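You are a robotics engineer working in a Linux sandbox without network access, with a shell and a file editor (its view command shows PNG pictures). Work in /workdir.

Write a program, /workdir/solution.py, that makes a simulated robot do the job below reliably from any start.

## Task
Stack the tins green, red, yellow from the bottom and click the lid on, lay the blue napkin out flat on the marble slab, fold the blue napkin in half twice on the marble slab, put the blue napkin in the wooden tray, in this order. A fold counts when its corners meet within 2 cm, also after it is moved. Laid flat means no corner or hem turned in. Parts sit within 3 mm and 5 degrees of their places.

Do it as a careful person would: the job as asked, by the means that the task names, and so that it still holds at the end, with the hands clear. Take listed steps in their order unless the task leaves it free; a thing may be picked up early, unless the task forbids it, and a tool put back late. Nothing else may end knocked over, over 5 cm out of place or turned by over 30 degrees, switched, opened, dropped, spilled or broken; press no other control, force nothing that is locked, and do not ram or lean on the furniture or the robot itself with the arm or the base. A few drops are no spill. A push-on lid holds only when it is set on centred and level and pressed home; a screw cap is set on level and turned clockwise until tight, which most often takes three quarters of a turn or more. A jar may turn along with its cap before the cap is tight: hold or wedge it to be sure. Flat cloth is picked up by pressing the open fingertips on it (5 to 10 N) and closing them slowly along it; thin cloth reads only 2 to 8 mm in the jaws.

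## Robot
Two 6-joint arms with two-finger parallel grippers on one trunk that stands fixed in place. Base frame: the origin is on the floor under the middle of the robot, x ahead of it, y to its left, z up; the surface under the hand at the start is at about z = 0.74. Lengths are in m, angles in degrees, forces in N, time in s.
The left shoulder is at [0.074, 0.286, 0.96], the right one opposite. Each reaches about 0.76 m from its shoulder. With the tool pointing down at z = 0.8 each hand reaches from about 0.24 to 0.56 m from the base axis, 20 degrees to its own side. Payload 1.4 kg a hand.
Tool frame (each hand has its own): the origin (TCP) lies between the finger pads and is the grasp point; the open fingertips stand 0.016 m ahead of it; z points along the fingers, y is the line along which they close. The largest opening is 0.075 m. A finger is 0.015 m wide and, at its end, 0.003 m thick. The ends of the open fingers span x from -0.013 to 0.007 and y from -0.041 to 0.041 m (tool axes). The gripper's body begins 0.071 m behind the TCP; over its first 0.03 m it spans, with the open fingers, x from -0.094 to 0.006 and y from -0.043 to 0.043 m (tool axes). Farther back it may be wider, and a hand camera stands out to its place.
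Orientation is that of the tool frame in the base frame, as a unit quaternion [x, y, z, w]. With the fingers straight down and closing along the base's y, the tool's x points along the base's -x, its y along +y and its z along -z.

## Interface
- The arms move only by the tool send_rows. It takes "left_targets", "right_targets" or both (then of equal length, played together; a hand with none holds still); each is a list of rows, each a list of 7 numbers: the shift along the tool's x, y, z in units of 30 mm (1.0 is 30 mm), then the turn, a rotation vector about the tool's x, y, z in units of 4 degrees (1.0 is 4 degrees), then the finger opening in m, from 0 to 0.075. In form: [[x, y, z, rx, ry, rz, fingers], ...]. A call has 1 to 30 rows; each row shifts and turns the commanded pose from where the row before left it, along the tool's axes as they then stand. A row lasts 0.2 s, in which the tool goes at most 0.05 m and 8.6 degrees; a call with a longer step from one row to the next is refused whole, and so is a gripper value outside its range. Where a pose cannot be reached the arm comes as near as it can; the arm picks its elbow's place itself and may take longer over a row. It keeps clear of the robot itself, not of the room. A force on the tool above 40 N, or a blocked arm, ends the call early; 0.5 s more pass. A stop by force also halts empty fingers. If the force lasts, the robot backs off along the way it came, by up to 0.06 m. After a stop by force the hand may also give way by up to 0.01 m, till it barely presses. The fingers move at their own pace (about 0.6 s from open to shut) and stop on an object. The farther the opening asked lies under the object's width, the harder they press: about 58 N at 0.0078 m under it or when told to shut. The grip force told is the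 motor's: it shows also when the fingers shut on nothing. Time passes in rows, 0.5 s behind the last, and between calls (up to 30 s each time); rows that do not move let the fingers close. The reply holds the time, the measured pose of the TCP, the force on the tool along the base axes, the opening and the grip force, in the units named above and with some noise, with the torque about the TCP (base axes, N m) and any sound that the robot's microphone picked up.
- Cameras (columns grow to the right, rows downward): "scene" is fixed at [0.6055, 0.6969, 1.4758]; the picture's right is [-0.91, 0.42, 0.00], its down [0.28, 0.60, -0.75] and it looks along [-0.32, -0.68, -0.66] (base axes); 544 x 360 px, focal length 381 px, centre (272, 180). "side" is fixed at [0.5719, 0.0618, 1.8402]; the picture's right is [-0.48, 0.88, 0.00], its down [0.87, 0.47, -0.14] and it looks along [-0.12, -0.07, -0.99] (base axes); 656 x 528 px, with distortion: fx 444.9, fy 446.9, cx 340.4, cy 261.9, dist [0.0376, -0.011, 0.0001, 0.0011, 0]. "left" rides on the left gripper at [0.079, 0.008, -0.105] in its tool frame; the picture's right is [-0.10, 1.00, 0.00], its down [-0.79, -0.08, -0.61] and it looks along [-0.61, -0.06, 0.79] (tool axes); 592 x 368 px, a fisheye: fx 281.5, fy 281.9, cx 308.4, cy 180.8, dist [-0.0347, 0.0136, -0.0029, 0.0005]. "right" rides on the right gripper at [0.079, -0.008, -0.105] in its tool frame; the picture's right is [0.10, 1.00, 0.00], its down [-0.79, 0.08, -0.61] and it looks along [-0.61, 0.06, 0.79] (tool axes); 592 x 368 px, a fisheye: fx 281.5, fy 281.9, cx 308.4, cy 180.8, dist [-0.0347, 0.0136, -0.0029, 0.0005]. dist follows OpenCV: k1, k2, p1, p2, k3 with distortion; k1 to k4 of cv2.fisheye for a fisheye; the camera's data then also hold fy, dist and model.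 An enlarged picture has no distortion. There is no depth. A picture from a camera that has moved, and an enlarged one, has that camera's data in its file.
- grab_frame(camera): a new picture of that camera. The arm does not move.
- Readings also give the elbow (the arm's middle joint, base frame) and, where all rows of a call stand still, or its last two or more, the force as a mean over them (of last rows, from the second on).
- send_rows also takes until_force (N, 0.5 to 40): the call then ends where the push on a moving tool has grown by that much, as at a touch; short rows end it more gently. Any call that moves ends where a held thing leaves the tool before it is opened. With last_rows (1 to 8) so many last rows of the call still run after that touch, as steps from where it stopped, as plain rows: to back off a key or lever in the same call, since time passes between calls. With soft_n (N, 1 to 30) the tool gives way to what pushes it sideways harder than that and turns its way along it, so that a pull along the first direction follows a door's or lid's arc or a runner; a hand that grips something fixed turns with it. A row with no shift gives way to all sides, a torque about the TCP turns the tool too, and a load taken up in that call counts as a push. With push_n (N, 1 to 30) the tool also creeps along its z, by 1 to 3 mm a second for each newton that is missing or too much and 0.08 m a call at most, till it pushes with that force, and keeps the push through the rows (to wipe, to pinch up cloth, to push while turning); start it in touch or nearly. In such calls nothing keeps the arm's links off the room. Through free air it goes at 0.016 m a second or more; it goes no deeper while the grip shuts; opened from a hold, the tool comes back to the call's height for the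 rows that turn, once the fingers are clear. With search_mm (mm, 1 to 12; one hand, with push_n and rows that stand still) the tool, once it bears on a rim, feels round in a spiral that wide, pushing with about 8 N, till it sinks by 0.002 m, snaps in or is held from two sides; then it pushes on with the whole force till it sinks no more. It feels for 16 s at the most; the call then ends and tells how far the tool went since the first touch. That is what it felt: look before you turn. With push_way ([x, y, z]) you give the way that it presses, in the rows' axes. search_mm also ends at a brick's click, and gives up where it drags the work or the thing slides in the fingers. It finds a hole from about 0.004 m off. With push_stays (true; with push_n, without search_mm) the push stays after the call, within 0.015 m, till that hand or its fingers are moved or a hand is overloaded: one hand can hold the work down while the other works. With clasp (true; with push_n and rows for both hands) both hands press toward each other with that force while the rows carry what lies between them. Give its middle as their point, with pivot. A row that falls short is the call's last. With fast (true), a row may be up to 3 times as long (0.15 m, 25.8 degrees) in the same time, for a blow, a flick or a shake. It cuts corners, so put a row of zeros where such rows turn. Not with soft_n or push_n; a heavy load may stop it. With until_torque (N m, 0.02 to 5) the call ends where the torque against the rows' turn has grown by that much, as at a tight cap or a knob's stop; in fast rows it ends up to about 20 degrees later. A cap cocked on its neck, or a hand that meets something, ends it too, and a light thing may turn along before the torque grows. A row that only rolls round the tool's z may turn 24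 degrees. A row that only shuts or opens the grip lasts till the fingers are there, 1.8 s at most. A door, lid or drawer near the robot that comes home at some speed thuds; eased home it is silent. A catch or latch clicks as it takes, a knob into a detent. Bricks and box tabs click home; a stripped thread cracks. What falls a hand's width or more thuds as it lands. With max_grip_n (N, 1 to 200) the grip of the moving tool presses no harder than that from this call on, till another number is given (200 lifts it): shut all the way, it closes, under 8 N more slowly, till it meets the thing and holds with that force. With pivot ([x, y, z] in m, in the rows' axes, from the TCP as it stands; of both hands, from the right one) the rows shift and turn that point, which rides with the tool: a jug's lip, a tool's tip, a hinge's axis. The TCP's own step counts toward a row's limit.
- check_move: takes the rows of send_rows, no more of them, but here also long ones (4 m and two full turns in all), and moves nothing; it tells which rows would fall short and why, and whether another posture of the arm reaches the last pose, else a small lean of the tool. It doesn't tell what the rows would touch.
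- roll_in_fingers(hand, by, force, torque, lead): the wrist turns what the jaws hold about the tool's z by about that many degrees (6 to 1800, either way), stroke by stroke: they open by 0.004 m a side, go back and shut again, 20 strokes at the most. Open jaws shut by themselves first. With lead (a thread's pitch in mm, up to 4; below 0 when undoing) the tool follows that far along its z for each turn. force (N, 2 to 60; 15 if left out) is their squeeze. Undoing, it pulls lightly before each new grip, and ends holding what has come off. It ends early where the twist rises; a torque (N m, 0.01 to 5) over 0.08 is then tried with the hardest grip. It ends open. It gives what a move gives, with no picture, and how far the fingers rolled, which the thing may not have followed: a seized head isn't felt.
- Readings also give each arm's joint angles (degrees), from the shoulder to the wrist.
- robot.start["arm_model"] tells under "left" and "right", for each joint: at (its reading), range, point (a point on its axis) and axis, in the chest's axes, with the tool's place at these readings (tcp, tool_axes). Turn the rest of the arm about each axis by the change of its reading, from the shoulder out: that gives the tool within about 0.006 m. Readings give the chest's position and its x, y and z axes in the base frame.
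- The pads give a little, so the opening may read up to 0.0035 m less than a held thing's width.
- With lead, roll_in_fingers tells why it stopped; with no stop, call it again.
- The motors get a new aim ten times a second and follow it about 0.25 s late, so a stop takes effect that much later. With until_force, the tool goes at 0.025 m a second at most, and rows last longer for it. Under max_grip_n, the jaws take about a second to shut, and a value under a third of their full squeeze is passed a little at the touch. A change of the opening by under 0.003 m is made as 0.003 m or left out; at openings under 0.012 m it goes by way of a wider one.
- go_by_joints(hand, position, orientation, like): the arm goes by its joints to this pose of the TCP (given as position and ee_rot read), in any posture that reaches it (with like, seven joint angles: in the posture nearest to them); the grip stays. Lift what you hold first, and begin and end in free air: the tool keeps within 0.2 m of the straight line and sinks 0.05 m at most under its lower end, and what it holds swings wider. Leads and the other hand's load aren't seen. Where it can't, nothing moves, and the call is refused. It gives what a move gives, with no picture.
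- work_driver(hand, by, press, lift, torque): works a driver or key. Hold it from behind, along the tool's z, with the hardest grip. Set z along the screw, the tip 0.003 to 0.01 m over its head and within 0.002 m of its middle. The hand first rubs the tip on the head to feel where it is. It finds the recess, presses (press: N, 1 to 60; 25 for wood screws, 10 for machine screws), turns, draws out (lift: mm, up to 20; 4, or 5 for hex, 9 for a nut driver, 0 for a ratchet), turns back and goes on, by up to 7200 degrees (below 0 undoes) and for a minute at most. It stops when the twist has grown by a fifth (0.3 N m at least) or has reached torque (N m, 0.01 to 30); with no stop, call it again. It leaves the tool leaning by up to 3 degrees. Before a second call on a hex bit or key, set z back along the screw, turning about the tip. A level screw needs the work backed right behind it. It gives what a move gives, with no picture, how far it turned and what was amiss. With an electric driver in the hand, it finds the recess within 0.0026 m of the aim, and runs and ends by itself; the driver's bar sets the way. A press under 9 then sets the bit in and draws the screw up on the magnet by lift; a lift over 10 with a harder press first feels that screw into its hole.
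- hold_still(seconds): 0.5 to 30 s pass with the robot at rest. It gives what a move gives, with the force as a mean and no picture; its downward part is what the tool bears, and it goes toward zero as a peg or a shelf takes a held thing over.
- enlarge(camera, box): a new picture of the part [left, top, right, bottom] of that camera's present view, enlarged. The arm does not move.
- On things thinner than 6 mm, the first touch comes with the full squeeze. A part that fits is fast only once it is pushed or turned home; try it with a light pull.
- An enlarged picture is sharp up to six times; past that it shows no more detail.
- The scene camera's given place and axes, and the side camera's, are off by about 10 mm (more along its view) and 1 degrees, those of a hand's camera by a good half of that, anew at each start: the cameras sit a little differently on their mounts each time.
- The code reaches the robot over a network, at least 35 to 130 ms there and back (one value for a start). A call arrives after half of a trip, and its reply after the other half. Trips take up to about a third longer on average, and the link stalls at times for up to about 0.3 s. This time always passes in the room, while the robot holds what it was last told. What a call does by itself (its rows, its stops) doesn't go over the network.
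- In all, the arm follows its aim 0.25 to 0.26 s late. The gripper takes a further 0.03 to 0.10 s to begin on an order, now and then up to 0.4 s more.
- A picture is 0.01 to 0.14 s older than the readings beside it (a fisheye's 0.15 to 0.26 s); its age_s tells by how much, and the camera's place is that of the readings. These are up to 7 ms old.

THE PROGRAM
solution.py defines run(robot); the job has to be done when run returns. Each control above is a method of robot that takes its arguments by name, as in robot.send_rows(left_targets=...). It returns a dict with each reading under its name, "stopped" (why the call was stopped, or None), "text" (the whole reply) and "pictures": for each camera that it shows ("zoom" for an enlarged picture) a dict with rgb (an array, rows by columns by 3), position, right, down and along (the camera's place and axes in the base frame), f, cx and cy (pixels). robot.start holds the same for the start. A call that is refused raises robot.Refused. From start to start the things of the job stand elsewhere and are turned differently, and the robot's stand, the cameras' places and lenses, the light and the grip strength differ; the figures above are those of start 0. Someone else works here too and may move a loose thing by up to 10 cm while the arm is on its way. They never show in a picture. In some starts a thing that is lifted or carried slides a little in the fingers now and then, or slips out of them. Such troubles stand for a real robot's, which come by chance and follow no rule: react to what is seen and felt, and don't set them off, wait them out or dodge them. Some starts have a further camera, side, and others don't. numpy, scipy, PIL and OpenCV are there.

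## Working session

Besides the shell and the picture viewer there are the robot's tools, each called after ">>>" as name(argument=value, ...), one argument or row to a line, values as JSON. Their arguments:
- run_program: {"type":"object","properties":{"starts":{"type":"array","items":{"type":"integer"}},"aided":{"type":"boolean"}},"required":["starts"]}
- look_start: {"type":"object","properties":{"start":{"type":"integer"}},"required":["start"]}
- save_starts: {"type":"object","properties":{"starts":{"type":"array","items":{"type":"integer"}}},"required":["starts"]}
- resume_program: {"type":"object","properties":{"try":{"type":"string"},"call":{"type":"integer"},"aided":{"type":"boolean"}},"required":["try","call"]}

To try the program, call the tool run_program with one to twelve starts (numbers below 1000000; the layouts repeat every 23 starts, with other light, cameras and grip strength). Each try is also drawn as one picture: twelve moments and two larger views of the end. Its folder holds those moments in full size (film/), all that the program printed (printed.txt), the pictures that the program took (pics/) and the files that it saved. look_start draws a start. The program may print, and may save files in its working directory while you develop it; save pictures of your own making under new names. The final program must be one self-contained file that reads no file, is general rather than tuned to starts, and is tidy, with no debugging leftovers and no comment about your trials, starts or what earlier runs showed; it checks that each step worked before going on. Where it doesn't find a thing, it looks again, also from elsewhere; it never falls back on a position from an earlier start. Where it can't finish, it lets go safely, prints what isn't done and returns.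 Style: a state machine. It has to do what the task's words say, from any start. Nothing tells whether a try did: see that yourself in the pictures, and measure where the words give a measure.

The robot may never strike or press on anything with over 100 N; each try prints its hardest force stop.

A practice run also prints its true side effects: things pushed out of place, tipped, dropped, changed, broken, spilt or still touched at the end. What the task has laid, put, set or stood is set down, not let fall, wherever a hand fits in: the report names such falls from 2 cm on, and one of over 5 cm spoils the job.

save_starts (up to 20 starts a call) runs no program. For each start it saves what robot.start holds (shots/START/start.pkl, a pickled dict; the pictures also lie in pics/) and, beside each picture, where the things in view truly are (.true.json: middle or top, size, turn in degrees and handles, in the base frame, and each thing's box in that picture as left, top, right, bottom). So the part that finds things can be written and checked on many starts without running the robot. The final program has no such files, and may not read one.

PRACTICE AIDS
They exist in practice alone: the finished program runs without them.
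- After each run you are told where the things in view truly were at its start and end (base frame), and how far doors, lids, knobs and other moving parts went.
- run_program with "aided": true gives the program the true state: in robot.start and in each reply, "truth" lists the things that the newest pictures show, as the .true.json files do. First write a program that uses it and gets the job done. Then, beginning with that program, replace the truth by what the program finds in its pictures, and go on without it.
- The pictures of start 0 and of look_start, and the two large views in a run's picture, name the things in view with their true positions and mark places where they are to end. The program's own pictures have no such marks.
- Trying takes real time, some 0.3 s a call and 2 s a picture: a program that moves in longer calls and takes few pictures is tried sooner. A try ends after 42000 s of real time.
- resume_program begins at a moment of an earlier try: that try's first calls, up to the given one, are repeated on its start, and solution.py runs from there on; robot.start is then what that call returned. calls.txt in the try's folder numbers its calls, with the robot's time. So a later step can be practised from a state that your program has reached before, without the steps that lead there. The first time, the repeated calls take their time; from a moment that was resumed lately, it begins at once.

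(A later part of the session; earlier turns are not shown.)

```bash
cd /workdir && cat src/b3_napkin.py exp/common.py exp/loop.py exp/k.py dev/x.sh dev/clothhooks.py
```

```text
# ---------------------------------------------------------------- seeing the napkin and the tray

def looks_like_tray(rgb):
    red, green, blue = np.moveaxis(rgb, -1, 0)
    return (green - blue < 0.49 * (red - blue)) & (red > 1.25 * blue) & (green > 0.42 * red) & (red > 40)


def find_tray(view, around):
    """The tray's place near a point, on that level, and how well a reddish square fits there."""
    plan = Plan(around, 0.3, 0.002)
    rgb = view.sample(plan.points)
    napkin = morph(blueness(rgb) > 0.16, cv2.MORPH_CLOSE, 8)
    votes = np.where(looks_like_tray(rgb) | napkin, 1.0 - 0.3 * napkin, -1.0 * (looks_like_wood(rgb) | looks_like_marble(rgb)))
    return best_square(plan, votes * view.shows(plan.points), TRAY_SIDE)


def blueness(rgb):
    return np.log((rgb[..., 2] + 12) / (rgb[..., 0] + 12))


def morph(mask, operation, radius):
    kernel = cv2.getStructuringElement(cv2.MORPH_ELLIPSE, (2 * radius + 1, 2 * radius + 1))
    return cv2.morphologyEx(mask.astype(np.uint8), operation, kernel) > 0


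def weave_of(blue, mask):
    """The local direction of the check, as complex numbers with four times its bearing."""
    down, across = np.gradient(cv2.GaussianBlur(blue.astype(np.float32), (0, 0), 2))
    weights = np.hypot(down, across) * morph(mask, cv2.MORPH_ERODE, 4)
    angles = 4 * np.arctan2(down, across)
    real, imaginary, total = (cv2.GaussianBlur(weights * part, (0, 0), 14) for part in (np.cos(angles), np.sin(angles), 1))
    return (real + 1j * imaginary) / (total + 1e-4)


def fit_line(points, start, end, doubt=0.02):
    """Shifts the ends of a stretch sideways, by about doubt at most, onto the line that most of the points follow."""
    along = unit(level(end - start))
    across = np.cross(UP, along)
    shares = (points - start) @ along / norm(level(end - start))
    shifts = consensus(np.c_[1 - shares, shares], (points - start) @ across, np.ones(len(points)), np.full(2, doubt), 0.003)
    return np.array([start, end]) + shifts[:, None] * across


def legs_of(corners):
    """For each corner of a four-sided figure, the directions of its sides: lengthwise, then across."""
    return unit(corners[[[1, 3], [0, 2], [3, 1], [2, 0]]] - corners[:, None])


class Cloth:
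    """The napkin's silhouette on a plan with millimetre cells, pieced together from views."""

    def __init__(self, plan, views):
        self.plan, self.views = plan, views
        shown, blue, stripes = np.zeros((3, *plan.points.shape[:2]), bool)
        for view in views:
            rgb, fresh = view.sample(plan.points), view.shows(plan.points) & ~shown
            tint = cv2.GaussianBlur(blueness(rgb), (0, 0), 1)
            blue |= morph(fresh & (tint > 0.16) & (rgb[..., 2] > rgb[..., 0] + 14), cv2.MORPH_OPEN, 1)
            stripes |= fresh & (tint > -0.115) & (rgb[..., 0] < view.glare)
            shown |= fresh
        stripes = morph(stripes & morph(blue, cv2.MORPH_DILATE, 9), cv2.MORPH_OPEN, 2)
        labels, _ = ndimage.label(ndimage.binary_fill_holes(morph(blue | stripes, cv2.MORPH_CLOSE, 9)))
        self.mask = mask = (labels > 0) & (labels == np.bincount(labels.ravel(), blue.ravel()).argmax())
        self.share = mask.sum() * (plan.cell / NAPKIN_SIDE) ** 2
        if self.share < 0.03:
            raise Setback("the napkin is not in sight")
        self.centre = plan.points[mask].mean(0)
        self.hidden = plan.points[morph(mask, cv2.MORPH_DILATE, 12) & ~shown][::40]
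        columns, rows = cv2.findContours(mask.astype(np.uint8), cv2.RETR_EXTERNAL, cv2.CHAIN_APPROX_NONE)[0][0][::3, 0].T
        border, weave = plan.points[rows, columns], weave_of(blue, mask)[rows, columns]
        inward = unit(np.cross(np.roll(border, -6, 0) - np.roll(border, 6, 0), UP))
        behind, ahead = (unit(level(np.roll(border, steps, 0) - border)) for steps in (12, -12))
        hemness, *leg_fits = (np.real(weave * np.exp(-4j * bearing(way))) for way in (inward, behind, ahead))
        cornerness = np.maximum(np.min(leg_fits, axis=0), 0) * np.cross(behind, ahead)[:, 2]
        in_view = morph(shown, cv2.MORPH_ERODE, 6)[rows, columns]
        if in_view.sum() < 20:
            raise Setback("the napkin's edge is not in sight")
        self.outline, self.inward, self.hemness, self.cornerness = (part[in_view] for part in (border, inward, hemness, cornerness))

    def near_hem(self):
        """The right and left end of the longest straight hem that faces the robot."""
        facing = (self.inward[:, 0] > 0.6) & (self.hemness > 0.2)
        if facing.sum() >= 20:
            points = self.outline[facing]
            start, end = fit_line(points, *(np.median(points, 0) + [[0, -0.15, 0], [0, 0.15, 0]]), 0.08)
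            along = unit(end - start)
            places, offsets = np.array([along, np.cross(along, UP)]) @ (self.outline - start).T
            hem = places[facing & (np.abs(offsets) < 0.012) & (np.abs(self.inward @ along) < 0.4)]
            if len(hem) >= 20:
                places = places[(np.abs(offsets) < 0.015) & (places > hem.min() - 0.025) & (places < hem.max() + 0.025)]
                return start + np.array([[places.min()], [places.max()]]) * along
        return np.array([self.centre, self.centre])

    def box(self):
        """The corners of the smallest rectangle round the outline: near right, far right, far left, near left."""
        box = self.plan.place(cv2.boxPoints(cv2.minAreaRect(self.plan.cells(self.outline).astype(np.float32))))
        return at_height(box[np.argsort(bearing(box - box.mean(0)))], self.centre[2])

    def corners(self):
        """The corners of the best four-sided figure, in the same order."""
        lines = []
        for start, end in zip(self.box, np.roll(self.box, -1, 0)):
            inward = np.cross(UP, unit(end - start))
            points = self.outline[(self.inward @ inward > 0.8) & ((self.outline - start) @ inward < 0.05)]
            lines.append(np.cross(*at_height(fit_line(points, start, end), 1.0)))
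        crossings = np.cross(np.roll(lines, 1, 0), lines)
        crossings = at_height(crossings / crossings[:, 2:], self.centre[2])
        return np.array([self.sharpen(*corner) for corner in zip(crossings, legs_of(crossings))])

    def sharpen(self, corner, legs):
        """Moves a corner to where the stretches of the outline next to it would meet."""
        for _ in range(2):
            places = ((self.outline - corner) @ np.linalg.pinv(legs)).T
            beside = (np.abs(places) < 0.015) & (np.abs(places[::-1] - 0.025) < 0.011)
            corner = corner + (np.array([np.median(np.r_[off[near], 0]) for off, near in zip(places, beside)]) + 0.0007) @ legs
        return corner

    def gaps(self, points):
        """How far points lie from the outline."""
        return cdist(points[:, :2], self.outline[:, :2]).min(1)


class Swatch:
    """The look of the napkin at one of its corners, by which that corner is found again."""

    def __init__(self, views, corner, legs):
        self.tints = self.sample(views, corner, legs, -15, 48)

    @staticmethod
    def sample(views, corner, legs, first, last):
        """The tints on a millimetre grid along a corner's legs."""
        points = corner + np.dstack(np.meshgrid(*[np.arange(first, last) / 1000] * 2)) @ legs
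        tints = np.select([view.shows(points) for view in views], [blueness(view.sample(points)) for view in views])
        return cv2.GaussianBlur(np.clip(tints, -0.18, 0.3).astype(np.float32), (0, 0), 1.5)

    def find(self, views, guess, legs, reach, margin):
        """The corner's place within reach (mm) of a guess, and how well it fits; margin (mm) is the bare ground round it."""
        area = self.sample(views, guess, legs, -margin - reach, 48 + reach)
        fits = cv2.matchTemplate(area, self.tints[15 - margin:, 15 - margin:], cv2.TM_CCOEFF_NORMED)
        _, fit, _, cell = cv2.minMaxLoc(fits)
        return guess + (np.array(cell) - reach) / 1000 @ legs, fit
mm=lambda x:(np.array(x)*1e3).round().astype(int).tolist()
def runno(): return int(os.getcwd().split('/runs/')[1][:3])
def truec(rig):
    sl=rig.slab; return sl.centre+(np.array(tru('blue napkin')['own_corners'])-SPY.truth['marble slab']['top'])@yawed(sl.yaw).T
def spread4(tag=''):
    if 'blue napkin' not in SPY.truth: return
    c=np.array(tru('blue napkin')['own_corners']); d=cdist(c,c)[np.triu_indices(4,1)]; log('SPREAD',tag,mm(d[d<0.15]),mm(c-[0,0,0.75]),'top',mm(tru('blue napkin')['top_z']-0.75))
MOMENTS={}
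def moment(run,ck,call=None):
    for l in open(f'/workdir/runs/{run}/calls.txt'):
        if l.split()[0]==str(call or ck): MOMENTS[float(l.split()[1])]=(run,ck,call or ck)
def moment2(run,ck,run2,call):
    for l in open(f'/workdir/runs/{run2}/calls.txt'):
        if l.split()[0]==str(call): MOMENTS[float(l.split()[1])]=(run,ck,call)
def auto(f):
    global run
    def run(robot):
        k=min(MOMENTS,key=lambda k:abs(k-robot.start['time'])); job=quick(robot,*MOMENTS[k]); log('FROM',MOMENTS[k]); job.__dict__.setdefault('leeway',1.0)
        try: f(job,job.rig,job.napkin)
        except Exception: log(traceback.format_exc())
        log('END')
STOP=(); ONCE=True
def main(job):
    while job.state!='done' and job.visits[job.state]<30 and job.state not in STOP:
        s=job.state; job.visits[s]+=1; job.step()
        if s in('fold_once','fold_twice','put_away'):
            fixed('scene',job.napkin.cloth.centre,0.14 if s=='fold_once' else 0.1,s); spread4(s)
            if ONCE and (s=='put_away' and job.state!='find_napkin' or not job.folds and job.state!='find_napkin'): break
def onward(job,rig,n): job.state='find_napkin'; main(job)
def relc(rig,tag,ref=2):
    c=truec(rig); d=cdist(c,c).max(); log('REL',tag,mm(c-at_height(c[ref],rig.slab.centre[2])),'max3',mm(d),'max2',mm(cdist(c[:,:2],c[:,:2]).max()),'ref',mm(c[ref,:2]),'top',mm(tru('blue napkin')['top_z']-0.75))
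_rel=ClothHands.release
def _rel2(h,arms): arms=list(arms); log('  release at',[round(a.opening*1e3,1) for a in arms]); _rel(h,arms)
ClothHands.release=_rel2
def rec(tag,rig,**k):
    if 'blue napkin' in SPY.truth: pickle.dump(dict(tag=tag,n=SPY.n,true=truec(rig),top=tru('blue napkin')['top_z'],tips={a.name:a.pose for a in rig.arms},jaws={a.name:a.opening for a in rig.arms},**k),open('rec.pkl','ab'))
def _around(name):
    f=getattr(Napkin,name)
    def g(n):
        rec('before '+name,n.rig,est=n.cloth.corners); r=f(n); rec('after '+name,n.rig,est=n.cloth.corners,box=n.cloth.box,r=r); log('  RESULT',name,r and round(r*1e3)); return r
    setattr(Napkin,name,g)
for _n in('fold_once','fold_twice','line_up','put_away'): _around(_n)
_wrap(Napkin,'worst_flaw',lambda n,r:log('  flaw',mm(r[0]-n.cloth.centre)[:2],r[1].round(1)[:2],mm(r[2])))
JAM=0.0075; PP=dict(w1=0.042,lean1=0.6,drag1=0.005,off2=0,f2=14,lift2=0)
_wrap(Rig,'set_jaws',lambda rig,r,o:max(o.values())==0 and JOB[0].napkin.hands.holders and log('  shut',[round(a.opening*1e3,1) for a in o]))
_wrap(ClothHands,'pinch',lambda h,*a:rec('pinched',h.rig)); _wrap(ClothHands,'gather',lambda h,*a:rec('pinched',h.rig))
_wrap(Swatch,'find',lambda s,r,views,guess,legs,*a:rec('find',JOB[0].rig,guess=guess,legs=legs,tints=s.tints,found=r,est=JOB[0].napkin.cloth.corners))
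_wrap(Napkin,'put_away',lambda n,r:n.find_corner(n.swatches[2],1))
FOLD_TOLERANCE=np.inf; LIMIT=1e9; SOFT,HARD=4300,5500
def _carried(h,r,ways,*a,**k):
    if JOB[0].state in('fold_once','fold_twice'):
        fixed('scene',np.mean([a.tip for a in ways],0)-0.04*UP,0.16 if len(ways)>1 else 0.12,'carried'); rec('carried',h.rig)
_wrap(ClothHands,'carry',_carried)
def _shut(rig,r,o):
    if max(o.values())==0 and JOB[0].state in('fold_once','fold_twice'):
        for a in o: close_up(rig,a,0.07)
_wrap(Rig,'set_jaws',_shut)
def main(job):
    rnd=np.random.default_rng(int(os.getcwd().split('start')[-1].split('/')[0])+1000*runno()); el=lambda:time.time()-SPY.t0; errors=0
    while job.state!='done' and el()<HARD+400*job.folds and errors<5 and job.visits['find_parts']<10:
        s=job.state; job.visits[s]+=1
        if s in('fold_once','fold_twice'):
            PP.update({k:float(rnd.choice(v)) for k,v in CHOICES.items()}); log('PP',PP); rec('PP',job.rig,pp=dict(PP))
        try:
            job.step()
            if s in('fold_once','fold_twice','put_away') and job.state!='find_napkin':
                fixed('scene',job.napkin.cloth.centre,0.14 if s=='fold_once' else 0.1,s); spread4(s)
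                c=np.array(tru('blue napkin')['own_corners']); d=np.sort(cdist(c,c)[np.triu_indices(4,1)])
                if job.folds and (d[1]>0.022 if s=='fold_once' else s=='fold_twice' and el()<SOFT):
                    job.folds=0; job.state=job.next_for_napkin()
        except Exception: log(traceback.format_exc()); errors+=1; job.state='find_napkin'
CHOICES=dict(w1=[0.04,0.046],lean1=[0.6,1.05],drag1=[0.005,0.06],off2=[0,0.015],f2=[8,16],lift2=[0,0.003])
FOLD_TOLERANCE=np.inf; moment('144_start15',353)
def f(job,rig,n):
    log('NOTE',n.is_folded(),n.is_in_reach())
    a=rig.left; n.take_corner(a); fixed('scene',a.tip,0.08,'peel')
    n.hands.carry({a:[a.tip+0.15*UP, rig.slab.centre+0.36*UP]}); fixed('scene',a.tip-0.17*UP,0.22,'hang'); relc(rig,'hang')
    n.hands.carry({a:[n.bench+[0.08,0,0.04]]}); n.hands.release([a]); n.search(); n.sweep()
auto(f)
#!/bin/bash
cd /workdir; dev/mkexp.sh src/*.py dev/hooks.py dev/jobhooks.py dev/clothhooks.py "$@"
def quick(robot,run,n,base=0):
    job=restore(robot,run,n); SPY.n=base
    job.__dict__.setdefault('layings',1); job.__dict__.setdefault('remedies',0); job.napkin.__dict__.pop('lane',None); job.rig.__dict__.setdefault('tray',getattr(job.napkin,'tray',None)); job.folds=job.folds or 0; job.napkin.hands.misses=0; JOB[0]=job
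    for a in job.rig.arms: a.read(robot.start); a.aim=a.angles; a.jaw=a.opening if a.opening>0.008 else 0.0
    return job
def nap(tag=''):
    t=tru('blue napkin'); c=np.array(t['own_corners']); log('NAP',tag,(c*1e3).round().astype(int).tolist(),'open',t['lies_open'],'top',t['top_z'],'jaws',[round(SPY.last[h+'_opening']*1e3,1) for h in HANDS if h+'_opening' in SPY.last]); return c
def desc(p): return f"yaw {np.degrees(bearing(-(turn_onto(p[:3, 2], -UP) @ p[:3, 0]))):.0f} z {p[:3,2].round(2)}"
def close_up(rig,arm,r=0.06): rig.snapshot(arm,ring(arm.tip,r))
def script(f,*ck):
    global run
    def run(robot):
        job=quick(robot,*ck)
        try: f(job,job.rig,ClothHands(job.rig))
        except Exception: log(traceback.format_exc())
        log('END')
LASTN={}
def _ci(c,r,plan,views): LASTN['views']=list(views)
_wrap(Cloth,'__init__',_ci)
def _dump():
    os.makedirs('n',exist_ok=True); pickle.dump(LASTN['d'],open(f"n/{LASTN['d']['n']:04d}.pkl",'wb'))
def _obs(n,r,centre,*a):
    c=n.cloth; im=np.zeros(c.plan.points.shape,np.uint8)
    for v in LASTN['views'][::-1]:
        s=v.shows(c.plan.points); im[s]=v.sample(c.plan.points).clip(0,255)[s]
    t=SPY.truth.get('blue napkin'); sl=n.rig.slab; tc=None
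    if t: tc=sl.centre+(np.array(t['own_corners'])-SPY.truth['marble slab']['top'])@yawed(sl.yaw).T
    who=[f.name for f in traceback.extract_stack() if f.name not in('g','_obs')][-1]
    LASTN['d']=dict(n=SPY.n,who=who,im=cv2.imencode('.png',im)[1],centre=c.plan.points.mean((0,1)),c=c.centre,outline=c.outline,hem=c.near_hem(),true=tc,open=t and t['lies_open'],bites=[],slab=sl.__dict__); _dump()
    log('  seen',who,len(LASTN['views']),'share',round(c.share,2),'hem',norm(np.diff(c.near_hem(),axis=0)).round(3),'open',t and t['lies_open'])
_wrap(Napkin,'observe',_obs)
_pinch=ClothHands.pinch
def _pn(h,bites,*a):
    if 'd' in LASTN: LASTN['d']['bites']+=[(b.edge,b.inward) for b in bites.values()]; _dump()
    try: _pinch(h,bites,*a)
    finally: log('  drawn',[(a.name,round(a.opening*1e3,1),mm(a.tip-b.middle),desc(a.pose)) for a,b in bites.items()])
ClothHands.pinch=_pn
_gather=ClothHands.gather
def _gn(h,bites,*a):
    try: _gather(h,bites,*a)
    finally: log('  drawn',[(a.name,round(a.opening*1e3,1),mm(a.tip-b.middle),desc(a.pose)) for a,b in bites.items()])
ClothHands.gather=_gn
FILM=False
_follow=Rig.follow
def _fo(rig,routes,pace=0.03):
    r=np.array(list(routes.values())[0])
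    if FILM and traceback.extract_stack()[-2].name=='carry' and r[:,2,3].max()>1.0:
        j=r[:,2,3].argmax()+1; _follow(rig,{a:q[:j] for a,q in routes.items()},pace)
        fixed('scene',np.mean([a.tip for a in routes],0)-0.16*UP,0.21,'hang'); routes={a:q[j:] for a,q in routes.items()}
    _follow(rig,routes,pace)
Rig.follow=_fo
Cloth.__getstate__=lambda c:{**c.__dict__,'views':[]}
Plan.__getstate__=lambda p:{**p.__dict__,'points':p.points.astype(np.float32)}
def _shape(j,r,*a):
    c=j.napkin.cloth
    try:
        co=c.corners; sides=np.roll(co,-1,0)-co; m=lambda x:(np.array(x)*1e3).round().astype(int).tolist()
        s=['sides',m(norm(sides)),'cg',m(c.gaps(co)),'eg',m(c.gaps((co+np.linspace(0.1,.9,12)[:,None,None]*sides).reshape(-1,3)).max())]
        if 'blue napkin' in SPY.truth: tc=np.array(tru('blue napkin')['own_corners']); s+=['true',m(norm(np.roll(tc,-1,0)-tc)),m(norm(tc[:2]-tc[2:])),tru('blue napkin')['lies_open']]
        log('  SHAPE',j.state,'->',r,*s)
        if j.folds and 'blue napkin' in SPY.truth: nap()
    except Exception as e: log('  SHAPE',e)
_wrap(Job,'next_for_napkin',_shape)
def _sw(s,r,views,guess,legs,reach,margin):
    e=''
    if 'blue napkin' in SPY.truth: c=truec(JOB[0].rig); d=c-r[0]; e=mm(d[norm(d)<0.06])
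    log('  swatch','top' if not margin else 'low','shift',mm(r[0]-guess)[:2],'fit',round(r[1],2),'true-found',e)
_wrap(Swatch,'find',_sw)
JOB=[None]
_step=Job.step
def _st(j): JOB[0]=j; _step(j)
Job.step=_st
LIMIT=2400
def _lim(j,r):
    if time.time()-SPY.t0>LIMIT and not j.folds: raise TimeoutError('dev limit')
_wrap(Job,'step',_lim)
```

```bash
cd /workdir && cat src/d_tiffin.py && cat dev/hooks.py dev/jobhooks.py && sed -n 1,60p src/a_geometry.py
```

```text
# ---------------------------------------------------------------- handling the tiffin

PARTS = ("green", "red", "yellow", "lid")


class Tiffin:
    """The tins and the lid: where they are, how far the stack has got, and how they are moved."""

    def __init__(self, rig):
        self.rig = rig
        self.places = {}
        self.stack = [PARTS[0]]
        self.carrier, self.load, self.grip, self.origin = None, None, None, None

    @property
    def next(self):
        return (*PARTS, None)[len(self.stack)]

    @staticmethod
    def own_height(name):
        return LID_HEIGHT if name == "lid" else RIM_HEIGHT

    def resting(self, name, spot):
        """Where a part's rim is if the part, or the stack that it tops, stands at a spot."""
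        tiers = self.stack.index(name) if name in self.stack else 0
        return self.rig.on_surface(spot) + (self.own_height(name) + tiers * TIN_PITCH) * UP

    def seat(self, name):
        """Where the rim of the next part belongs."""
        return self.places[self.stack[-1]] + (LID_PITCH if name == "lid" else TIN_PITCH) * UP

    def record(self, name, place):
        self.places[name] = place
        self.rig.posts[name] = (place + 0.004 * UP, LID_RADIUS)
        if name == "lid":
            self.rig.posts["knob"] = (place + KNOB_HEIGHT * UP, 0.013)

    def forget(self, name):
        self.places.pop(name, None)
        for post in (name, "knob") if name == "lid" else (name,):
            self.rig.posts.pop(post, None)

    # ------------------------------------------------------------ finding

    def spot(self, view, name, around):
        """Looks for a part in a view and records where it is."""
        guesses = [self.resting(name, place) for place in part_candidates(view, name, self.resting(name, around))]
        fits = [fit_part(view, name, pose(np.eye(3), guess), 0.016, (0.002, 0.02)) for guess in guesses]
        if name == self.next and self.stack[-1] in self.places:
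            fits.append(fit_tilted(view, name, pose(np.eye(3), self.seat(name)), 0.016, (0.002, 0.02)))
        fits = [(rim, found) for rim, found in fits if found > 0.4 and is_part(view, name, rim)]
        if fits:
            self.record(name, max(fits, key=lambda fit: fit[1])[0][:3, 3])
        return bool(fits)

    def survey(self):
        """Finds the top of the stack and the loose parts: where they were last seen, then all round the slab."""
        rig, missing = self.rig, list(PARTS[len(self.stack) - 1:])
        zones = [(name, self.places[name]) for name in missing if name in self.places]
        zones += [(None, rig.slab.centre + [x, y, 0]) for x, far in ((-0.1, 0.3), (-0.05, 0.15), (-0.1, 0.42), (0.03, 0.33))
                  for y in (far, -far)]
        for sought, zone in zones:
            if missing and sought in missing + [None]:
                arm = rig.nearer(zone)
                rig.rest(rig.other(arm))
                view = rig.go_look(arm, disc(zone, 0.19), steepness=0.8)
                missing = [name for name in missing if not self.spot(view, name, zone)]
                if self.next not in missing and self.stack[-1] in missing and self.is_on_stack(self.next):
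                    missing.remove(self.stack[-1])
        if missing:
            raise Setback("not in sight: " + ", ".join(missing))

    def is_on_stack(self, name):
        return self.stack[-1] in self.places and norm(self.places[name] - self.seat(name)) < 0.025

    def refind(self, arm, name):
        """Measures a part from close by, where it is expected; returns the frame of its rim."""
        view = self.rig.look(arm, ring(self.places[name], 0.075))
        rim, found = fit_tilted(view, name, pose(np.eye(3), self.places[name]), 0.02, (0.004, 0.06))
        if found < 0.35 or not is_part(view, name, rim):
            raise Setback(f"the {name} part is not where it was")
        self.record(name, rim[:3, 3])
        return rim

    # ------------------------------------------------------------ planning

    def holds(self, arm, name, grip, place, opening=0.04):
        """Hand poses all round a part's axis that hold it at a place, and their costs."""
        yaws = np.radians(np.arange(-100, 101, 10))
        poses = pose(yawed(arm.outward(place) + yaws), place) @ inverse(grip)
        own = [post for post, (top, _) in self.rig.posts.items() if post == name or norm(level(top - place)) < 0.03]
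        costs = sum(self.rig.strain(arm, shifted(poses, lift * UP), opening, own) for lift in (0, 0.045))
        return poses, costs + 0.3 * yaws ** 2

    def best_hold(self, arm, name, grip, place):
        poses, costs = self.holds(arm, name, grip, place)
        return poses[costs.argmin()], costs.min()

    def best_grip(self, arm, name, start, goal):
        """The part's pose in the hand that suits both ends of a way best, and its cost."""
        bites = [[0, 0, KNOB_HEIGHT - 0.012]] if name == "lid" else [[0, side * RIM_RADIUS, -0.014] for side in (-1, 1)]
        options = []
        for bite, tilt in itertools.product(bites, np.radians([-20, -10, 0, 10, 20, 30])):
            grip = shifted(inverse(hand_pose(bite, 0.0, tilt)), [-0.003, 0, 0])
            cost = sum(self.best_hold(arm, name, grip, place)[1] for place in (start, goal))
            options.append((grip, cost + 2 * (tilt - 0.17) ** 2))
        return min(options, key=lambda option: option[1])

    def plan(self, name):
        """The arm, grip and goal for a part's next trip: onto the stack, or to where the other arm can take over."""
        rig, start, seat = self.rig, self.places[name], self.seat(name)
        builder = rig.nearer(seat)
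        for arm in rig.arms:
            rig.rest(arm)
        grip, cost = self.best_grip(builder, name, start, seat)
        trips = [(cost - 1.5, builder, grip, seat)]
        if cost > 1.5:
            helper = rig.other(builder)
            spots = [self.resting(name, spot) for spot in Plan([0.35, 0, 0], 0.12, 0.02).points.reshape(-1, 3)]
            spots += list(Plan(self.resting(name, rig.slab.centre), 0.12, 0.04).points.reshape(-1, 3))
            spots = [spot for spot in spots if rig.slab.beyond(spot) < -0.06 and self.is_free(name, spot, 0.12)]
            for spot in sorted(spots, key=lambda spot: max(arm.distance(spot) for arm in rig.arms))[:12:4]:
                grip, cost = self.best_grip(helper, name, start, spot)
                trips.append((cost + self.best_grip(builder, name, spot, seat)[1], helper, grip, spot))
        cost, *trip = min(trips, key=lambda trip: trip[0])
        if np.isinf(cost):
            raise Setback(f"the {name} part is out of reach")
        return trip

    def is_free(self, name, spot, room):
        return all(norm(level(spot - place)) > room for other, place in self.places.items() if other != name)

    # ------------------------------------------------------------ moving a part

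    def pick_up(self, arm, name, grip):
        rig = self.rig
        hold = self.best_hold(arm, name, grip, self.places[name])[0]
        rig.travel(arm, shifted(hold, 0.06 * UP), 0.046 if name == "lid" else 0.03)
        upright = (hold @ grip)[:3, :3]
        for lift in (0.04, 0.025):
            rig.go(arm, shifted(hold, lift * (hold @ grip)[:3, 2]))
            rim = self.refind(arm, name)
            tilt = norm(rim[:2, 2])
            hold = pose(turn_onto(UP, rim[:3, 2]) @ upright if tilt > 0.07 else upright, rim[:3, 3]) @ inverse(grip)
        rig.go(arm, hold, 0.012)
        rig.settle({arm: hold}, 0.0012)
        rig.set_jaws({arm: 0.0})
        self.carrier, self.load, self.grip, self.origin = arm, name, grip, self.places[name]
        self.forget(name)
        rig.go(arm, shifted(hold, (0.018 + 0.07 * tilt) * UP), 0.008)
        self.check_grip()

    def check_grip(self):
        """Measures how the carried part sits in the hand; returns the view."""
        arm, name = self.carrier, self.load
        view = self.rig.look(arm, ring(self.held[:3, 3], 0.07))
        rim, found = fit_tilted(view, name, self.held, 0.012, (0.004, 0.12))
        if found < 0.35 or gap(rim, self.held)[0] > 0.015:
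            raise Setback(f"the {name} part does not sit in the hand")
        self.grip = inverse(arm.pose) @ rim
        return view

    @property
    def held(self):
        return self.carrier.pose @ self.grip

    def hand_for(self, place, yaw=None):
        """The hand pose that holds the carried part level at a place."""
        return pose(yawed(bearing(self.held[:3, 0]) if yaw is None else yaw), place) @ inverse(self.grip)

    def carry(self, goal):
        """Takes the part to just over a goal, low above whatever it passes."""
        rig, arm, name = self.rig, self.carrier, self.load
        ends = np.array([self.held[:3, 3], goal])
        way = arm.chain.foot + np.linspace(*arm.distance(ends), 25)[:, None] * heading(np.linspace(*arm.outward(ends), 25))
        floor = np.where(rig.slab.beyond(way) < 0.06, rig.slab.centre[2], rig.table)
        for top, radius in (post for other, post in rig.posts.items() if other != "mast"):
            floor = np.where(norm(level(way - top)) < radius + 0.06, np.maximum(floor, top[2]), floor)
        way[:, 2] = (floor - 1.5 * norm(level(way[:, None] - way))).max(1) + self.own_height(name) + 0.016
        options = self.hand_for(way[:, None], bearing(self.held[:3, 0]) + np.radians(np.arange(-180, 180, 3)))
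        route, cost = rig.cheapest_route(arm, options, 0.1 * rig.strain(arm, options, arm.opening), arm.pose)
        if np.isinf(cost):
            raise Setback(f"no free way for the {name} part")
        rig.follow({arm: route}, 0.025)

    def aim_at_stack(self):
        """Brings the carried part over the stack's top, both seen in the same pictures."""
        rig, arm, base = self.rig, self.carrier, self.stack[-1]
        for doubt in (0.015, 0.005):
            rig.settle({arm: self.hand_for(self.seat(self.load) + 0.022 * UP)}, 0.0015)
            rim, found = fit_part(self.check_grip(), base, pose(np.eye(3), self.places[base]), doubt, (0.001, 0.003))
            if found < 0.16:
                raise Setback("the stack is not where it was")
            self.record(base, rim[:3, 3])

    def lower(self, goal):
        """Lowers the carried part, level and in small checked steps, till it rests at the goal."""
        rig, arm, yaw = self.rig, self.carrier, bearing(self.held[:3, 0])
        rig.settle({arm: self.hand_for(goal + 0.011 * UP, yaw)}, 0.001, 3)
        self.check_grip()
        for lift, tries in ((0.009, 5), (0.006, 3), (0.003, 2), (-0.002, 1)):
            rig.settle({arm: self.hand_for(goal + lift * UP, yaw)}, 0.0008, tries)

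    def press_home(self):
        """Presses the part onto the stack: a tin lightly, the lid till it snaps in."""
        rig, arm = self.rig, self.carrier
        relaxed = arm.aim
        rig.press({arm: -4 * UP})
        for _ in range(10):
            if self.load == "lid" and not self.has_snapped() and norm(arm.force) < 33:
                rig.press({arm: -4 * UP})
        rig.swing({arm: relaxed}, 0.015)

    def has_snapped(self):
        return "snap" in self.rig.sounds or "click" in self.rig.sounds

    def let_go(self):
        rig, arm = self.rig, self.carrier
        self.carrier = None
        rig.set_jaws({arm: arm.opening + 0.024})
        rig.go(arm, shifted(arm.pose, 0.04 * UP), 0.012)

    def put_back(self):
        """Sets a part that is still in the hand down where it came from, or else where it is."""
        if self.carrier is None:
            return
        try:
            if self.carrier.opening > 0.0015:
                try:
                    if norm(level(self.held[:3, 3] - self.origin)) > 0.02:
                        self.carry(self.origin)
                except Setback:
                    self.origin = self.resting(self.load, self.held[:3, 3])
                self.rig.go(self.carrier, self.hand_for(self.origin), 0.008)
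        finally:
            self.record(self.load, self.held[:3, 3])
            self.let_go()

    def move_next(self):
        """Takes the next part one trip further, and counts it to the stack if it is then seated there."""
        name = self.next
        arm, grip, goal = self.plan(name)
        onto_stack = np.allclose(goal, self.seat(name))
        if onto_stack and not self.is_on_stack(name):
            self.check_stack(arm)
        self.pick_up(arm, name, grip)
        self.carry(self.seat(name) if onto_stack else goal)
        if onto_stack:
            self.aim_at_stack()
            goal, self.rig.sounds = self.seat(name), ""
        self.lower(goal)
        if onto_stack:
            self.press_home()
        self.record(name, goal)
        if name == "lid" and onto_stack and self.has_snapped():
            self.stack.append(name)
        self.let_go()
        rim = self.refind(arm, name)
        if name != "lid" and onto_stack and norm(rim[:2, 2]) < 0.04 and rim[2, 3] < goal[2] + 0.004:
            self.stack.append(name)

    def check_stack(self, arm):
        """Measures the stack's top from close by."""
        base = self.stack[-1]
        grip = inverse(hand_pose(0.04 * UP, 0.0, 0.2))
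        self.rig.travel(arm, self.best_hold(arm, base, grip, self.places[base])[0])
        self.refind(arm, base)


# ================================================================ DEV HOOKS
import pickle, time, os, traceback, copy
np.set_printoptions(precision=4, suppress=True, linewidth=180)
_lf = open('log.txt', 'a') if '/runs/' in os.getcwd() else None
class Spy:
    def __init__(s, robot, n=0):
        s._r=robot; s.n=n; s.start=robot.start; s.Refused=robot.Refused; s.truth={}; s.t=robot.start.get('time',0); s.see(robot.start); s.t0=time.time(); print(time.strftime('%H:%M:%S'),file=_lf)
    def see(s,r):
        for t in r.get('truth') or []: s.truth[t['name']]=t
        s.t=r.get('time',s.t); s.last=r
    def __getattr__(s, name):
        f=getattr(s._r,name)
        def call(**k):
            s.n+=1; r=f(**k); s.see(r)
            extra=[l for l in r['text'].splitlines() if not l.startswith(('time','left_','right_','chest','taken','stops so far')) and 'f, cx' not in l and 'joints allow' not in l]
            if extra or r['stopped']: log('  REPLY',name,r['stopped'],extra,r.get('left_joint angles'),r.get('right_joint angles'))
            return r
        return call
SPY=None; SHOTS=[]
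def log(*a): print(f'[{SPY.n} {SPY.t:.0f}s {time.time()-SPY.t0:.0f}r]' if SPY else '',*a,file=_lf,flush=True)
def keep(view,tag='',**k):
    v=copy.copy(view); v.rgb=view.rgb.clip(0,255).astype(np.uint8)
    os.makedirs('v',exist_ok=True); pickle.dump(dict(view=v.__dict__,tag=tag,n=SPY.n,truth=copy.deepcopy(SPY.truth),**k),open(f'v/{SPY.n:04d}.pkl','wb'))
def _wrap(cls,name,after):
    f=getattr(cls,name)
    def g(self,*a,**k):
        r=f(self,*a,**k); after(self,r,*a,**k); return r
    setattr(cls,name,g)
_keep=lambda rig,v,arm,*a,**k: keep(v,arm.name,hand=arm.pose,opening=arm.opening,slab=rig.slab.__dict__)
_wrap(Rig,'snapshot',_keep); _wrap(Rig,'look',_keep)
_FIX={}
def fixed(cam,c,r,tag=''):
    if cam not in _FIX: _FIX[cam]=View(SPY.grab_frame(camera=cam)['pictures'][cam])
    v=_FIX[cam]; px=v.project(np.array(c)+r*np.r_[np.eye(3),-np.eye(3)])
    box=np.clip(np.r_[px.min(0),px.max(0)],0,np.r_[v.size,v.size]).round().astype(int).tolist()
    try: keep(View(SPY.enlarge(camera=cam,box=box)['pictures']['zoom']),cam+' '+str(tag))
    except SPY.Refused as e: log('refused',e)
def tru(n): return [t for k,t in SPY.truth.items() if n in k][0]
def rel(a,b):
    try: return ((np.array(tru(a)['centre'])-tru(b)['centre'])*1e3).round(1),tru(a)['tilt']
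    except Exception: return ''
def _cg(t,v): h=t.held; log('  grip',t.load,(t.grip[:3,3]*1e3).round(1),'tilt',np.degrees(h[:2,2]).round(1),'open',t.carrier.opening)
_wrap(Tiffin,'check_grip',_cg)
_wrap(Tiffin,'plan',lambda t,r,n:log('PLAN',n,r[0].name,r[2]))
_wrap(Tiffin,'aim_at_stack',lambda t,r:log('  aimed',rel(t.load,t.stack[-1]),((t.held[:3,3]-t.places[t.stack[-1]])*1e3).round(1)))
_wrap(Tiffin,'refind',lambda t,r,a,n:log('  refind',n,r[:3,3],np.degrees(r[:2,2]).round(1)))
Job.report=lambda j,e:log('SETBACK',j.state,repr(e),[f.name for f in traceback.extract_tb(e.__traceback__) if f.name!='g'][1:])
def checkpoint(job):
    r=job.rig.robot; job.rig.robot=None; os.makedirs('ck',exist_ok=True)
    class P(pickle.Pickler):
        def persistent_id(s,o): return o.__name__ if isinstance(o,type) and globals().get(o.__name__) is o and o.__module__==Job.__module__ else None
    with open(f'ck/{SPY.n:04d}.pkl','wb') as f: P(f).dump((job,SPY.truth))
    job.rig.robot=r
def restore(robot,run,n):
    global SPY
    class U(pickle.Unpickler):
        def persistent_load(s,name): return globals()[name]
    job,truth=U(open(f'/workdir/runs/{run}/ck/{n:04d}.pkl','rb')).load()
    SPY=job.rig.robot=Spy(robot,n); SPY.truth={**truth,**SPY.truth}
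    return job
_wrap(Job,'step',lambda j,r:(log('STATE ->',j.state),checkpoint(j)))
RESUME=None
def main(job): job.run()
def run(robot):
    global SPY
    if RESUME: job=restore(robot,*RESUME)
    else: SPY=Spy(robot); job=Job(SPY)
    try: main(job)
    except Exception: log(traceback.format_exc())
    log('END')
"""Stacks and closes a tiffin, then spreads a napkin, folds it twice and puts it in the tray.

Everything is measured with the hand cameras. The marble slab serves as the target against
which the arms are calibrated, and as the reference in every later picture.
"""
import collections
import contextlib
import functools
import itertools
from dataclasses import dataclass

import cv2
import numpy as np
from scipy import ndimage
from scipy.optimize import least_squares
from scipy.spatial.distance import cdist
from scipy.spatial.transform import Rotation

HANDS = ("left", "right")
AHEAD, LEFT, UP = np.eye(3)
FINGERS_DOWN = np.diag([-1.0, 1.0, -1.0])

TABLE_HEIGHT = 0.74
SLAB_SIDE, SLAB_THICKNESS = 0.37, 0.01
MARBLE_TINT = np.array([1.06, 1.0, 0.87])

# A tin is placed by the middle line of its bead, the lid by its outer edge.
RIM_RADIUS, RIM_HEIGHT, BEAD_RADIUS = 0.0428, 0.0445, 0.00175
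LID_RADIUS, LID_HEIGHT, KNOB_HEIGHT = 0.045, 0.0065, 0.0215
TIN_PITCH, LID_PITCH = 0.04, 0.002
SCAN_STEP = 0.00025

NAPKIN_SIDE, FOLD_TOLERANCE = 0.31, 0.013
TRAY_SIDE, TRAY_WALL, TRAY_FLOOR, TRAY_HEIGHT = 0.215, 0.005, 0.005, 0.022

JAW_OPEN = 0.075
TIP_AHEAD = 0.016
JOINT_STIFFNESS = np.array([75.0, 75.0, 75.0, 10.0, 10.0, 10.0])


class Setback(Exception):
    """A step did not work out; the job may look again and retry."""


# ---------------------------------------------------------------- geometry

def norm(v):
    return np.linalg.norm(v, axis=-1)


def unit(v):
    v = np.asarray(v, float)
    return v / np.maximum(norm(v), 1e-12)[..., None]


def turn(rotvec):
    rotvec = np.array(rotvec, float)
    return Rotation.from_rotvec(rotvec.reshape(-1, 3)).as_matrix().reshape(rotvec.shape + (3,))
```

```bash
cd /workdir && sed -n 60,243p src/a_geometry.py; cat dev/lib.py dev/t_f2.py; grep -h "SPREAD\|REL" runs/14[0-4]_*/log.txt | cut -c1-220 | head -20
```

```text
def rotvec_of(matrix):
    return Rotation.from_matrix(matrix).as_rotvec()


def turn_onto(a, b):
    """The smallest rotation that takes direction a to direction b."""
    a, b = unit(a), unit(b)
    axis = np.cross(a, b)
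    return turn(unit(axis) * np.arctan2(norm(axis), a @ b))


def pose(axes, origin):
    origin = np.asarray(origin, float)
    result = np.zeros(np.broadcast_shapes(np.shape(axes)[:-2], origin.shape[:-1]) + (4, 4))
    result[..., :3, :3], result[..., :3, 3], result[..., 3, 3] = axes, origin, 1
    return result


def small_pose(six):
    return pose(turn(six[3:6]), six[:3])


def inverse(frame):
    back = np.swapaxes(frame[..., :3, :3], -1, -2)
    return pose(back, -(back @ frame[..., :3, 3:])[..., 0])


def apply(frame, points):
    """Points given in a frame, in its parent's axes; a stack of frames gives a stack of point lists."""
    origin = frame[:3, 3] if frame.ndim == 2 else frame[..., None, :3, 3]
    return np.asarray(points, float) @ np.swapaxes(frame[..., :3, :3], -1, -2) + origin


def shifted(frame, shift):
    return pose(frame[..., :3, :3], frame[..., :3, 3] + shift)


def blend(a, b, shares):
    shares = np.asarray(shares)[..., None]
    axes = a[:3, :3] @ turn(shares * rotvec_of(a[:3, :3].T @ b[:3, :3]))
    return pose(axes, a[:3, 3] + shares * (b[:3, 3] - a[:3, 3]))


def gap(a, b):
    """Distance (m) and angle (degrees) between two poses."""
    step = inverse(a) @ b
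    return norm(step[..., :3, 3]), np.degrees(norm(rotvec_of(step[..., :3, :3])))


def at_height(xy, z):
    xy = np.asarray(xy, float)[..., :2]
    return np.concatenate([xy, np.broadcast_to(z, xy.shape[:-1])[..., None]], axis=-1)


def level(v):
    return at_height(v, 0.0)


def heading(angle):
    return np.stack([np.cos(angle), np.sin(angle), np.zeros_like(angle, float)], axis=-1)


def bearing(v):
    return np.arctan2(v[..., 1], v[..., 0])


def wrap(angle, period=2 * np.pi):
    return (angle + period / 2) % period - period / 2


def yawed(angle):
    return turn(np.asarray(angle)[..., None] * UP)


def ring(centre, radius, count=12):
    return centre + radius * heading(np.arange(count) * 2 * np.pi / count)


def disc(centre, radius):
    return np.concatenate([ring(centre, radius), ring(centre, 0.6 * radius, 8), ring(centre, 0.25 * radius, 4)])


def combinations(*ranges):
    return [axis.ravel() for axis in np.meshgrid(*ranges, indexing="ij")]


def hand_pose(tip, yaw, tilt, towards=None):
    """Fingers down at tip, the camera facing yaw, then tilted to point towards a bearing (yaw if none)."""
    axis = np.cross(heading(yaw if towards is None else towards), UP)
    return pose(turn(axis * np.asarray(tilt)[..., None]) @ yawed(yaw) @ FINGERS_DOWN, tip)


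@dataclass
class Square:
    """A level square, given by the middle of its top."""
    centre: np.ndarray
    yaw: float
    side: float

    def outward(self, index):
        return heading(self.yaw + np.asarray(index) * np.pi / 2)

    def outline(self, per_side=1):
        sides, shares = combinations(np.arange(4), np.linspace(-1, 1, per_side, endpoint=False))
        return self.centre + self.side / 2 * (self.outward(sides) + shares[:, None] * self.outward(sides + 1))

    def beyond(self, points):
        """How far points lie outside of the square, seen from above."""
        return np.abs((points - self.centre) @ self.outward([0, 1]).T).max(-1) - self.side / 2


# ---------------------------------------------------------------- arm kinematics

class Chain:
    """One arm up to the point between its fingertips: a turret, three parallel hinges, a yaw and a roll."""

    def __init__(self, model, chest):
        used = [i for i, axis in enumerate(model["axis"]) if norm(axis) > 0.5]
        self.home = np.radians(model["at"])[used]
        self.limits = np.radians(model["range"])[used]
        self.points = apply(chest, model["point"])[used]
        self.axes = unit(np.array(model["axis"])[used] @ chest[:3, :3].T)
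        tool_axes = turn(rotvec_of(np.array(model["tool_axes"]).T))
        self.tool = chest @ pose(tool_axes, model["tcp"] + TIP_AHEAD * tool_axes[:, 2])
        self.foot = self.points[0]
        along = np.linalg.lstsq(np.c_[self.axes[4], -self.axes[5]], self.points[5] - self.points[4], rcond=None)[0]
        self.points[4] = self.points[5] = self.points[5] + along[1] * self.axes[5]
        self.wrist_in_tool = apply(inverse(self.tool), self.points[5])
        outward = unit(np.cross(self.axes[1], UP))
        outward *= np.sign(outward @ (self.points[3] - self.foot))
        flat = np.c_[(self.points - self.foot) @ outward, self.points[:, 2]]
        self.shoulder = flat[1]
        self.lengths = norm(np.diff(flat[1:5], axis=0))
        hinge, last_link = np.cross(outward, UP), unit(self.points[4] - self.points[3])
        natural = [UP, hinge, hinge, hinge, np.cross(last_link, hinge), self.tool[:3, 2]]
        self.signs = np.sign(np.sum(self.axes * natural, axis=1))
        self.zero = self.home - self.signs * self._natural_angles(self.tool)[0]

    def links(self, angles):
        """The motion of each link from its home place."""
        turns = turn(self.axes * (angles - self.home)[..., None])
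        steps = pose(turns, self.points - (turns @ self.points[..., None])[..., 0])
        return np.stack(list(itertools.accumulate(np.moveaxis(steps, -3, 0), np.matmul)), axis=-3)

    def forward(self, angles):
        return self.links(angles)[..., 5, :, :] @ self.tool

    def joints(self, angles):
        """A point on each joint's axis, and the axes."""
        links = self.links(angles)
        turns = links[..., :3, :3]
        return (turns @ self.points[..., None])[..., 0] + links[..., :3, 3], (turns @ self.axes[..., None])[..., 0]

    def torques(self, angles, point, force):
        """The joint torques that exert a force at a point of the hand."""
        points, axes = self.joints(angles)
        return np.sum(np.cross(point[..., None, :] - points, force) * axes, -1)

    def _natural_angles(self, tool):
        x_axis, z_axis = tool[..., :3, 0], tool[..., :3, 2]
        wrist = tool[..., :3, :3] @ self.wrist_in_tool + tool[..., :3, 3]
        swing = bearing(wrist - self.foot)
        outward = heading(swing)
        hinge = np.cross(outward, UP)
        pitch = np.arctan2(z_axis[..., 2], np.sum(z_axis * outward, -1))
        yaw = np.arcsin(np.clip(np.sum(z_axis * hinge, -1), -1, 1))
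        yaw_axis = unit(np.cross(z_axis, hinge))
        roll = np.arctan2(np.sum(np.cross(yaw_axis, x_axis) * z_axis, -1), np.sum(yaw_axis * x_axis, -1))
        upper, fore, last = self.lengths
        reach = norm((wrist - self.foot)[..., :2]) - last * np.cos(pitch) - self.shoulder[0]
        rise = wrist[..., 2] - last * np.sin(pitch) - self.shoulder[1]
        cosine = (reach ** 2 + rise ** 2 - upper ** 2 - fore ** 2) / (2 * upper * fore)
        bend = -np.arccos(np.clip(cosine, -1, 1))
        lift = np.arctan2(rise, reach) - np.arctan2(fore * np.sin(bend), upper + fore * np.cos(bend))
        return np.stack([swing, lift, bend, wrap(pitch - lift - bend), yaw, roll], -1), cosine

    def solve(self, tool):
        """Joint angles for tool poses, and the degrees left to the nearest limit or to a straight elbow."""
        natural, cosine = self._natural_angles(tool)
        angles = self.zero + self.signs * natural
        room = np.minimum(angles - self.limits[:, 0], self.limits[:, 1] - angles).min(-1)
        elbow_room = -natural[..., 2] - np.radians(12) - 3 * np.maximum(cosine - 1, 0)
        return angles, np.degrees(np.minimum(room, elbow_room))
import sys,glob,pickle,os
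sys.path.insert(0,'/workdir/dev')
from mont import *
for _f in sorted(glob.glob('/workdir/src/*.py')): exec(compile(open(_f).read(),_f,'exec'))
np.set_printoptions(precision=4, suppress=True, linewidth=180)
def lv(f):
    d=pickle.load(open(f,'rb')); v=View.__new__(View); v.__dict__=d['view']; v.rgb=v.rgb.astype(np.float32); d['v']=v; v.__dict__.setdefault('glare',225)
    if 'slab' in d: d['slab']=Square(**d['slab'])
    return d
def rundir(r): return sorted(glob.glob(f'/workdir/runs/{r}')+glob.glob(f'/workdir/runs/{r}_*'))[0]
def views(r,lo=0,hi=99999): return [lv(f) for f in sorted(glob.glob(rundir(r)+'/v/*.pkl')) if lo<=int(os.path.basename(f)[:4])<=hi]
def u8(a): return np.ascontiguousarray(np.clip(a,0,255).astype(np.uint8))
def ck(run,n=None):
    class U(pickle.Unpickler):
        def persistent_load(s,name): return globals()[name]
    fs=sorted(glob.glob(rundir(run)+'/ck/*.pkl'))
    return U(open(fs[-1] if n is None else f'{rundir(run)}/ck/{n:04d}.pkl','rb')).load()
import json
def things(s): 
    T={}
    for f in glob.glob(f'/workdir/shots/{s}/pics/*.true.json'): T.update({t['name']:t for t in json.load(open(f))['things']})
    return T
class FakeRobot:
    def __init__(s,n): s.start=load(n)
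def fake(n):
    rig=Rig(FakeRobot(n)); T=things(n); rig.slab=Square(np.array(T['marble slab']['top']),0.0,SLAB_SIDE)
    g=np.array(T['green tiffin tin']['centre']); rig.posts['lid']=(at_height(g,0.871),0.045); rig.posts['knob']=(at_height(g,0.888),0.013)
    return rig,T
from lib import *
d=lambda p:f"{np.degrees(bearing(-(turn_onto(p[:3, 2], -UP) @ p[:3, 0]))):.0f}/{p[:3,2].round(1)}"
def dev(route,start):
    R=route[:,:3,:3]@start[:3,:3].T; e=R@AHEAD
    return np.degrees(np.arcsin(e[:,1])).round().astype(int).tolist(),np.degrees(np.arcsin(e[:,2])).round().astype(int).tolist()
for s in map(int,sys.argv[1:]):
    rig,T=fake(s); T.setdefault('wooden tray',dict(centre=[0,0])); n=Napkin(rig); h=n.hands
    for a in rig.arms: a.angles=a.aim=a.solve(rig.rest_pose(a))[0]
    sl=rig.slab.centre; p=n.lane; print(s,sl[:2],'tray',np.array(T['wooden tray']['centre'])[:2]-sl[:2],T['wooden tray'].get('turn',T['wooden tray'].get('yaw')),'stack',(rig.posts['lid'][0]-sl)[:2])
    for a in rig.arms:
        if a.distance(p)>0.56: continue
        poses,pc=h.plan_pinches({a:Bite.astride(p,LEFT,0.075)})
        r,c1=h.plan_carry(poses,{a:[p+0.05*UP,p+[0,-0.06,0.15],p+[0,-0.14,0.16]]},0,0,100)
        r2,c2=h.plan_carry({a:r[a][-1]},{a:drape(p+[0,-0.14,0.14],p+[0,0.09,0.02],1.1)},0,0.7,100)
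        print('  ',a.name,round(pc,1),d(poses[a]),round(c1,1),round(c2,1),*dev(np.r_[r[a],r2[a]][1::2],poses[a]),d(r2[a][-1]),flush=True)
[331 457s 141r] SPREAD fold_once [6, 6] [[465, 444, 1], [470, 440, 1], [460, 132, 3], [454, 134, 2]] top 14
[342 481s 204r] SPREAD released [7, 11, 7, 7, 7, 5] [[447, 132, 6], [453, 130, 8], [457, 130, 2], [452, 132, 1]] top 32
[352 494s 218r] SPREAD fold_twice [7, 11, 7, 7, 7, 5] [[447, 132, 6], [453, 130, 8], [457, 130, 2], [452, 132, 1]] top 32
[372 527s 320r] SPREAD put_away [6, 20, 17, 15, 12, 5] [[512, 534, 2], [513, 528, 3], [523, 518, -3], [518, 519, -4]] top 27
[351 483s 106r] SPREAD released [27, 23, 18, 11, 14, 5] [[436, 135, 6], [459, 122, 11], [458, 128, 2], [453, 130, 1]] top 32
[353 486s 109r] REL laid [[-22, 7, 6], [1, -6, 11], [0, 0, 2], [-5, 2, 1]] max3 27 max2 26 ref [459, 130] top 32
[353 485s 100r] SPREAD released [18, 24, 21, 8, 9, 6] [[444, 125, 19], [450, 110, 10], [452, 110, 2], [446, 112, 2]] top 38
[355 488s 103r] REL laid [[-8, 15, 19], [-2, 0, 10], [0, 0, 2], [-6, 2, 2]] max3 24 max2 17 ref [453, 112] top 38
[329 457s 0r] REL flat [[5, 312, 1], [10, 308, 1], [0, 0, 3], [-6, 2, 2]] max3 312 max2 312 ref [461, 134] top 14
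[336 474s 111r] REL pinched [[0, 253, 1], [5, 248, 1], [0, 0, 4], [-7, -2, 2]] max3 255 max2 255 ref [462, 166] top 35
[339 479s 148r] REL hang [[0, 17, 23], [9, 13, 36], [0, 0, 38], [-8, 12, 26]] max3 23 max2 17 ref [446, 106] top 186
[352 495s 213r] REL folded [[-12, -12, 1], [-4, 3, 5], [0, 0, 6], [-13, -12, 3]] max3 18 max2 18 ref [495, 290] top 26
[329 457s 0r] REL flat [[5, 312, 1], [10, 308, 1], [0, 0, 3], [-6, 2, 2]] max3 312 max2 312 ref [461, 134] top 14
[337 470s 50r] REL pinched [[0, 247, 1], [5, 242, 1], [0, 0, 5], [-8, -7, 3]] max3 254 max2 254 ref [462, 172] top 32
[340 475s 85r] REL hang [[2, 18, 21], [10, 13, 34], [0, 0, 35], [-10, 8, 25]] max3 23 max2 21 ref [446, 103] top 185
[353 491s 137r] REL folded [[-7, -13, 1], [0, 0, 6], [0, 0, 7], [-9, -12, 4]] max3 16 max2 15 ref [488, 286] top 27
```

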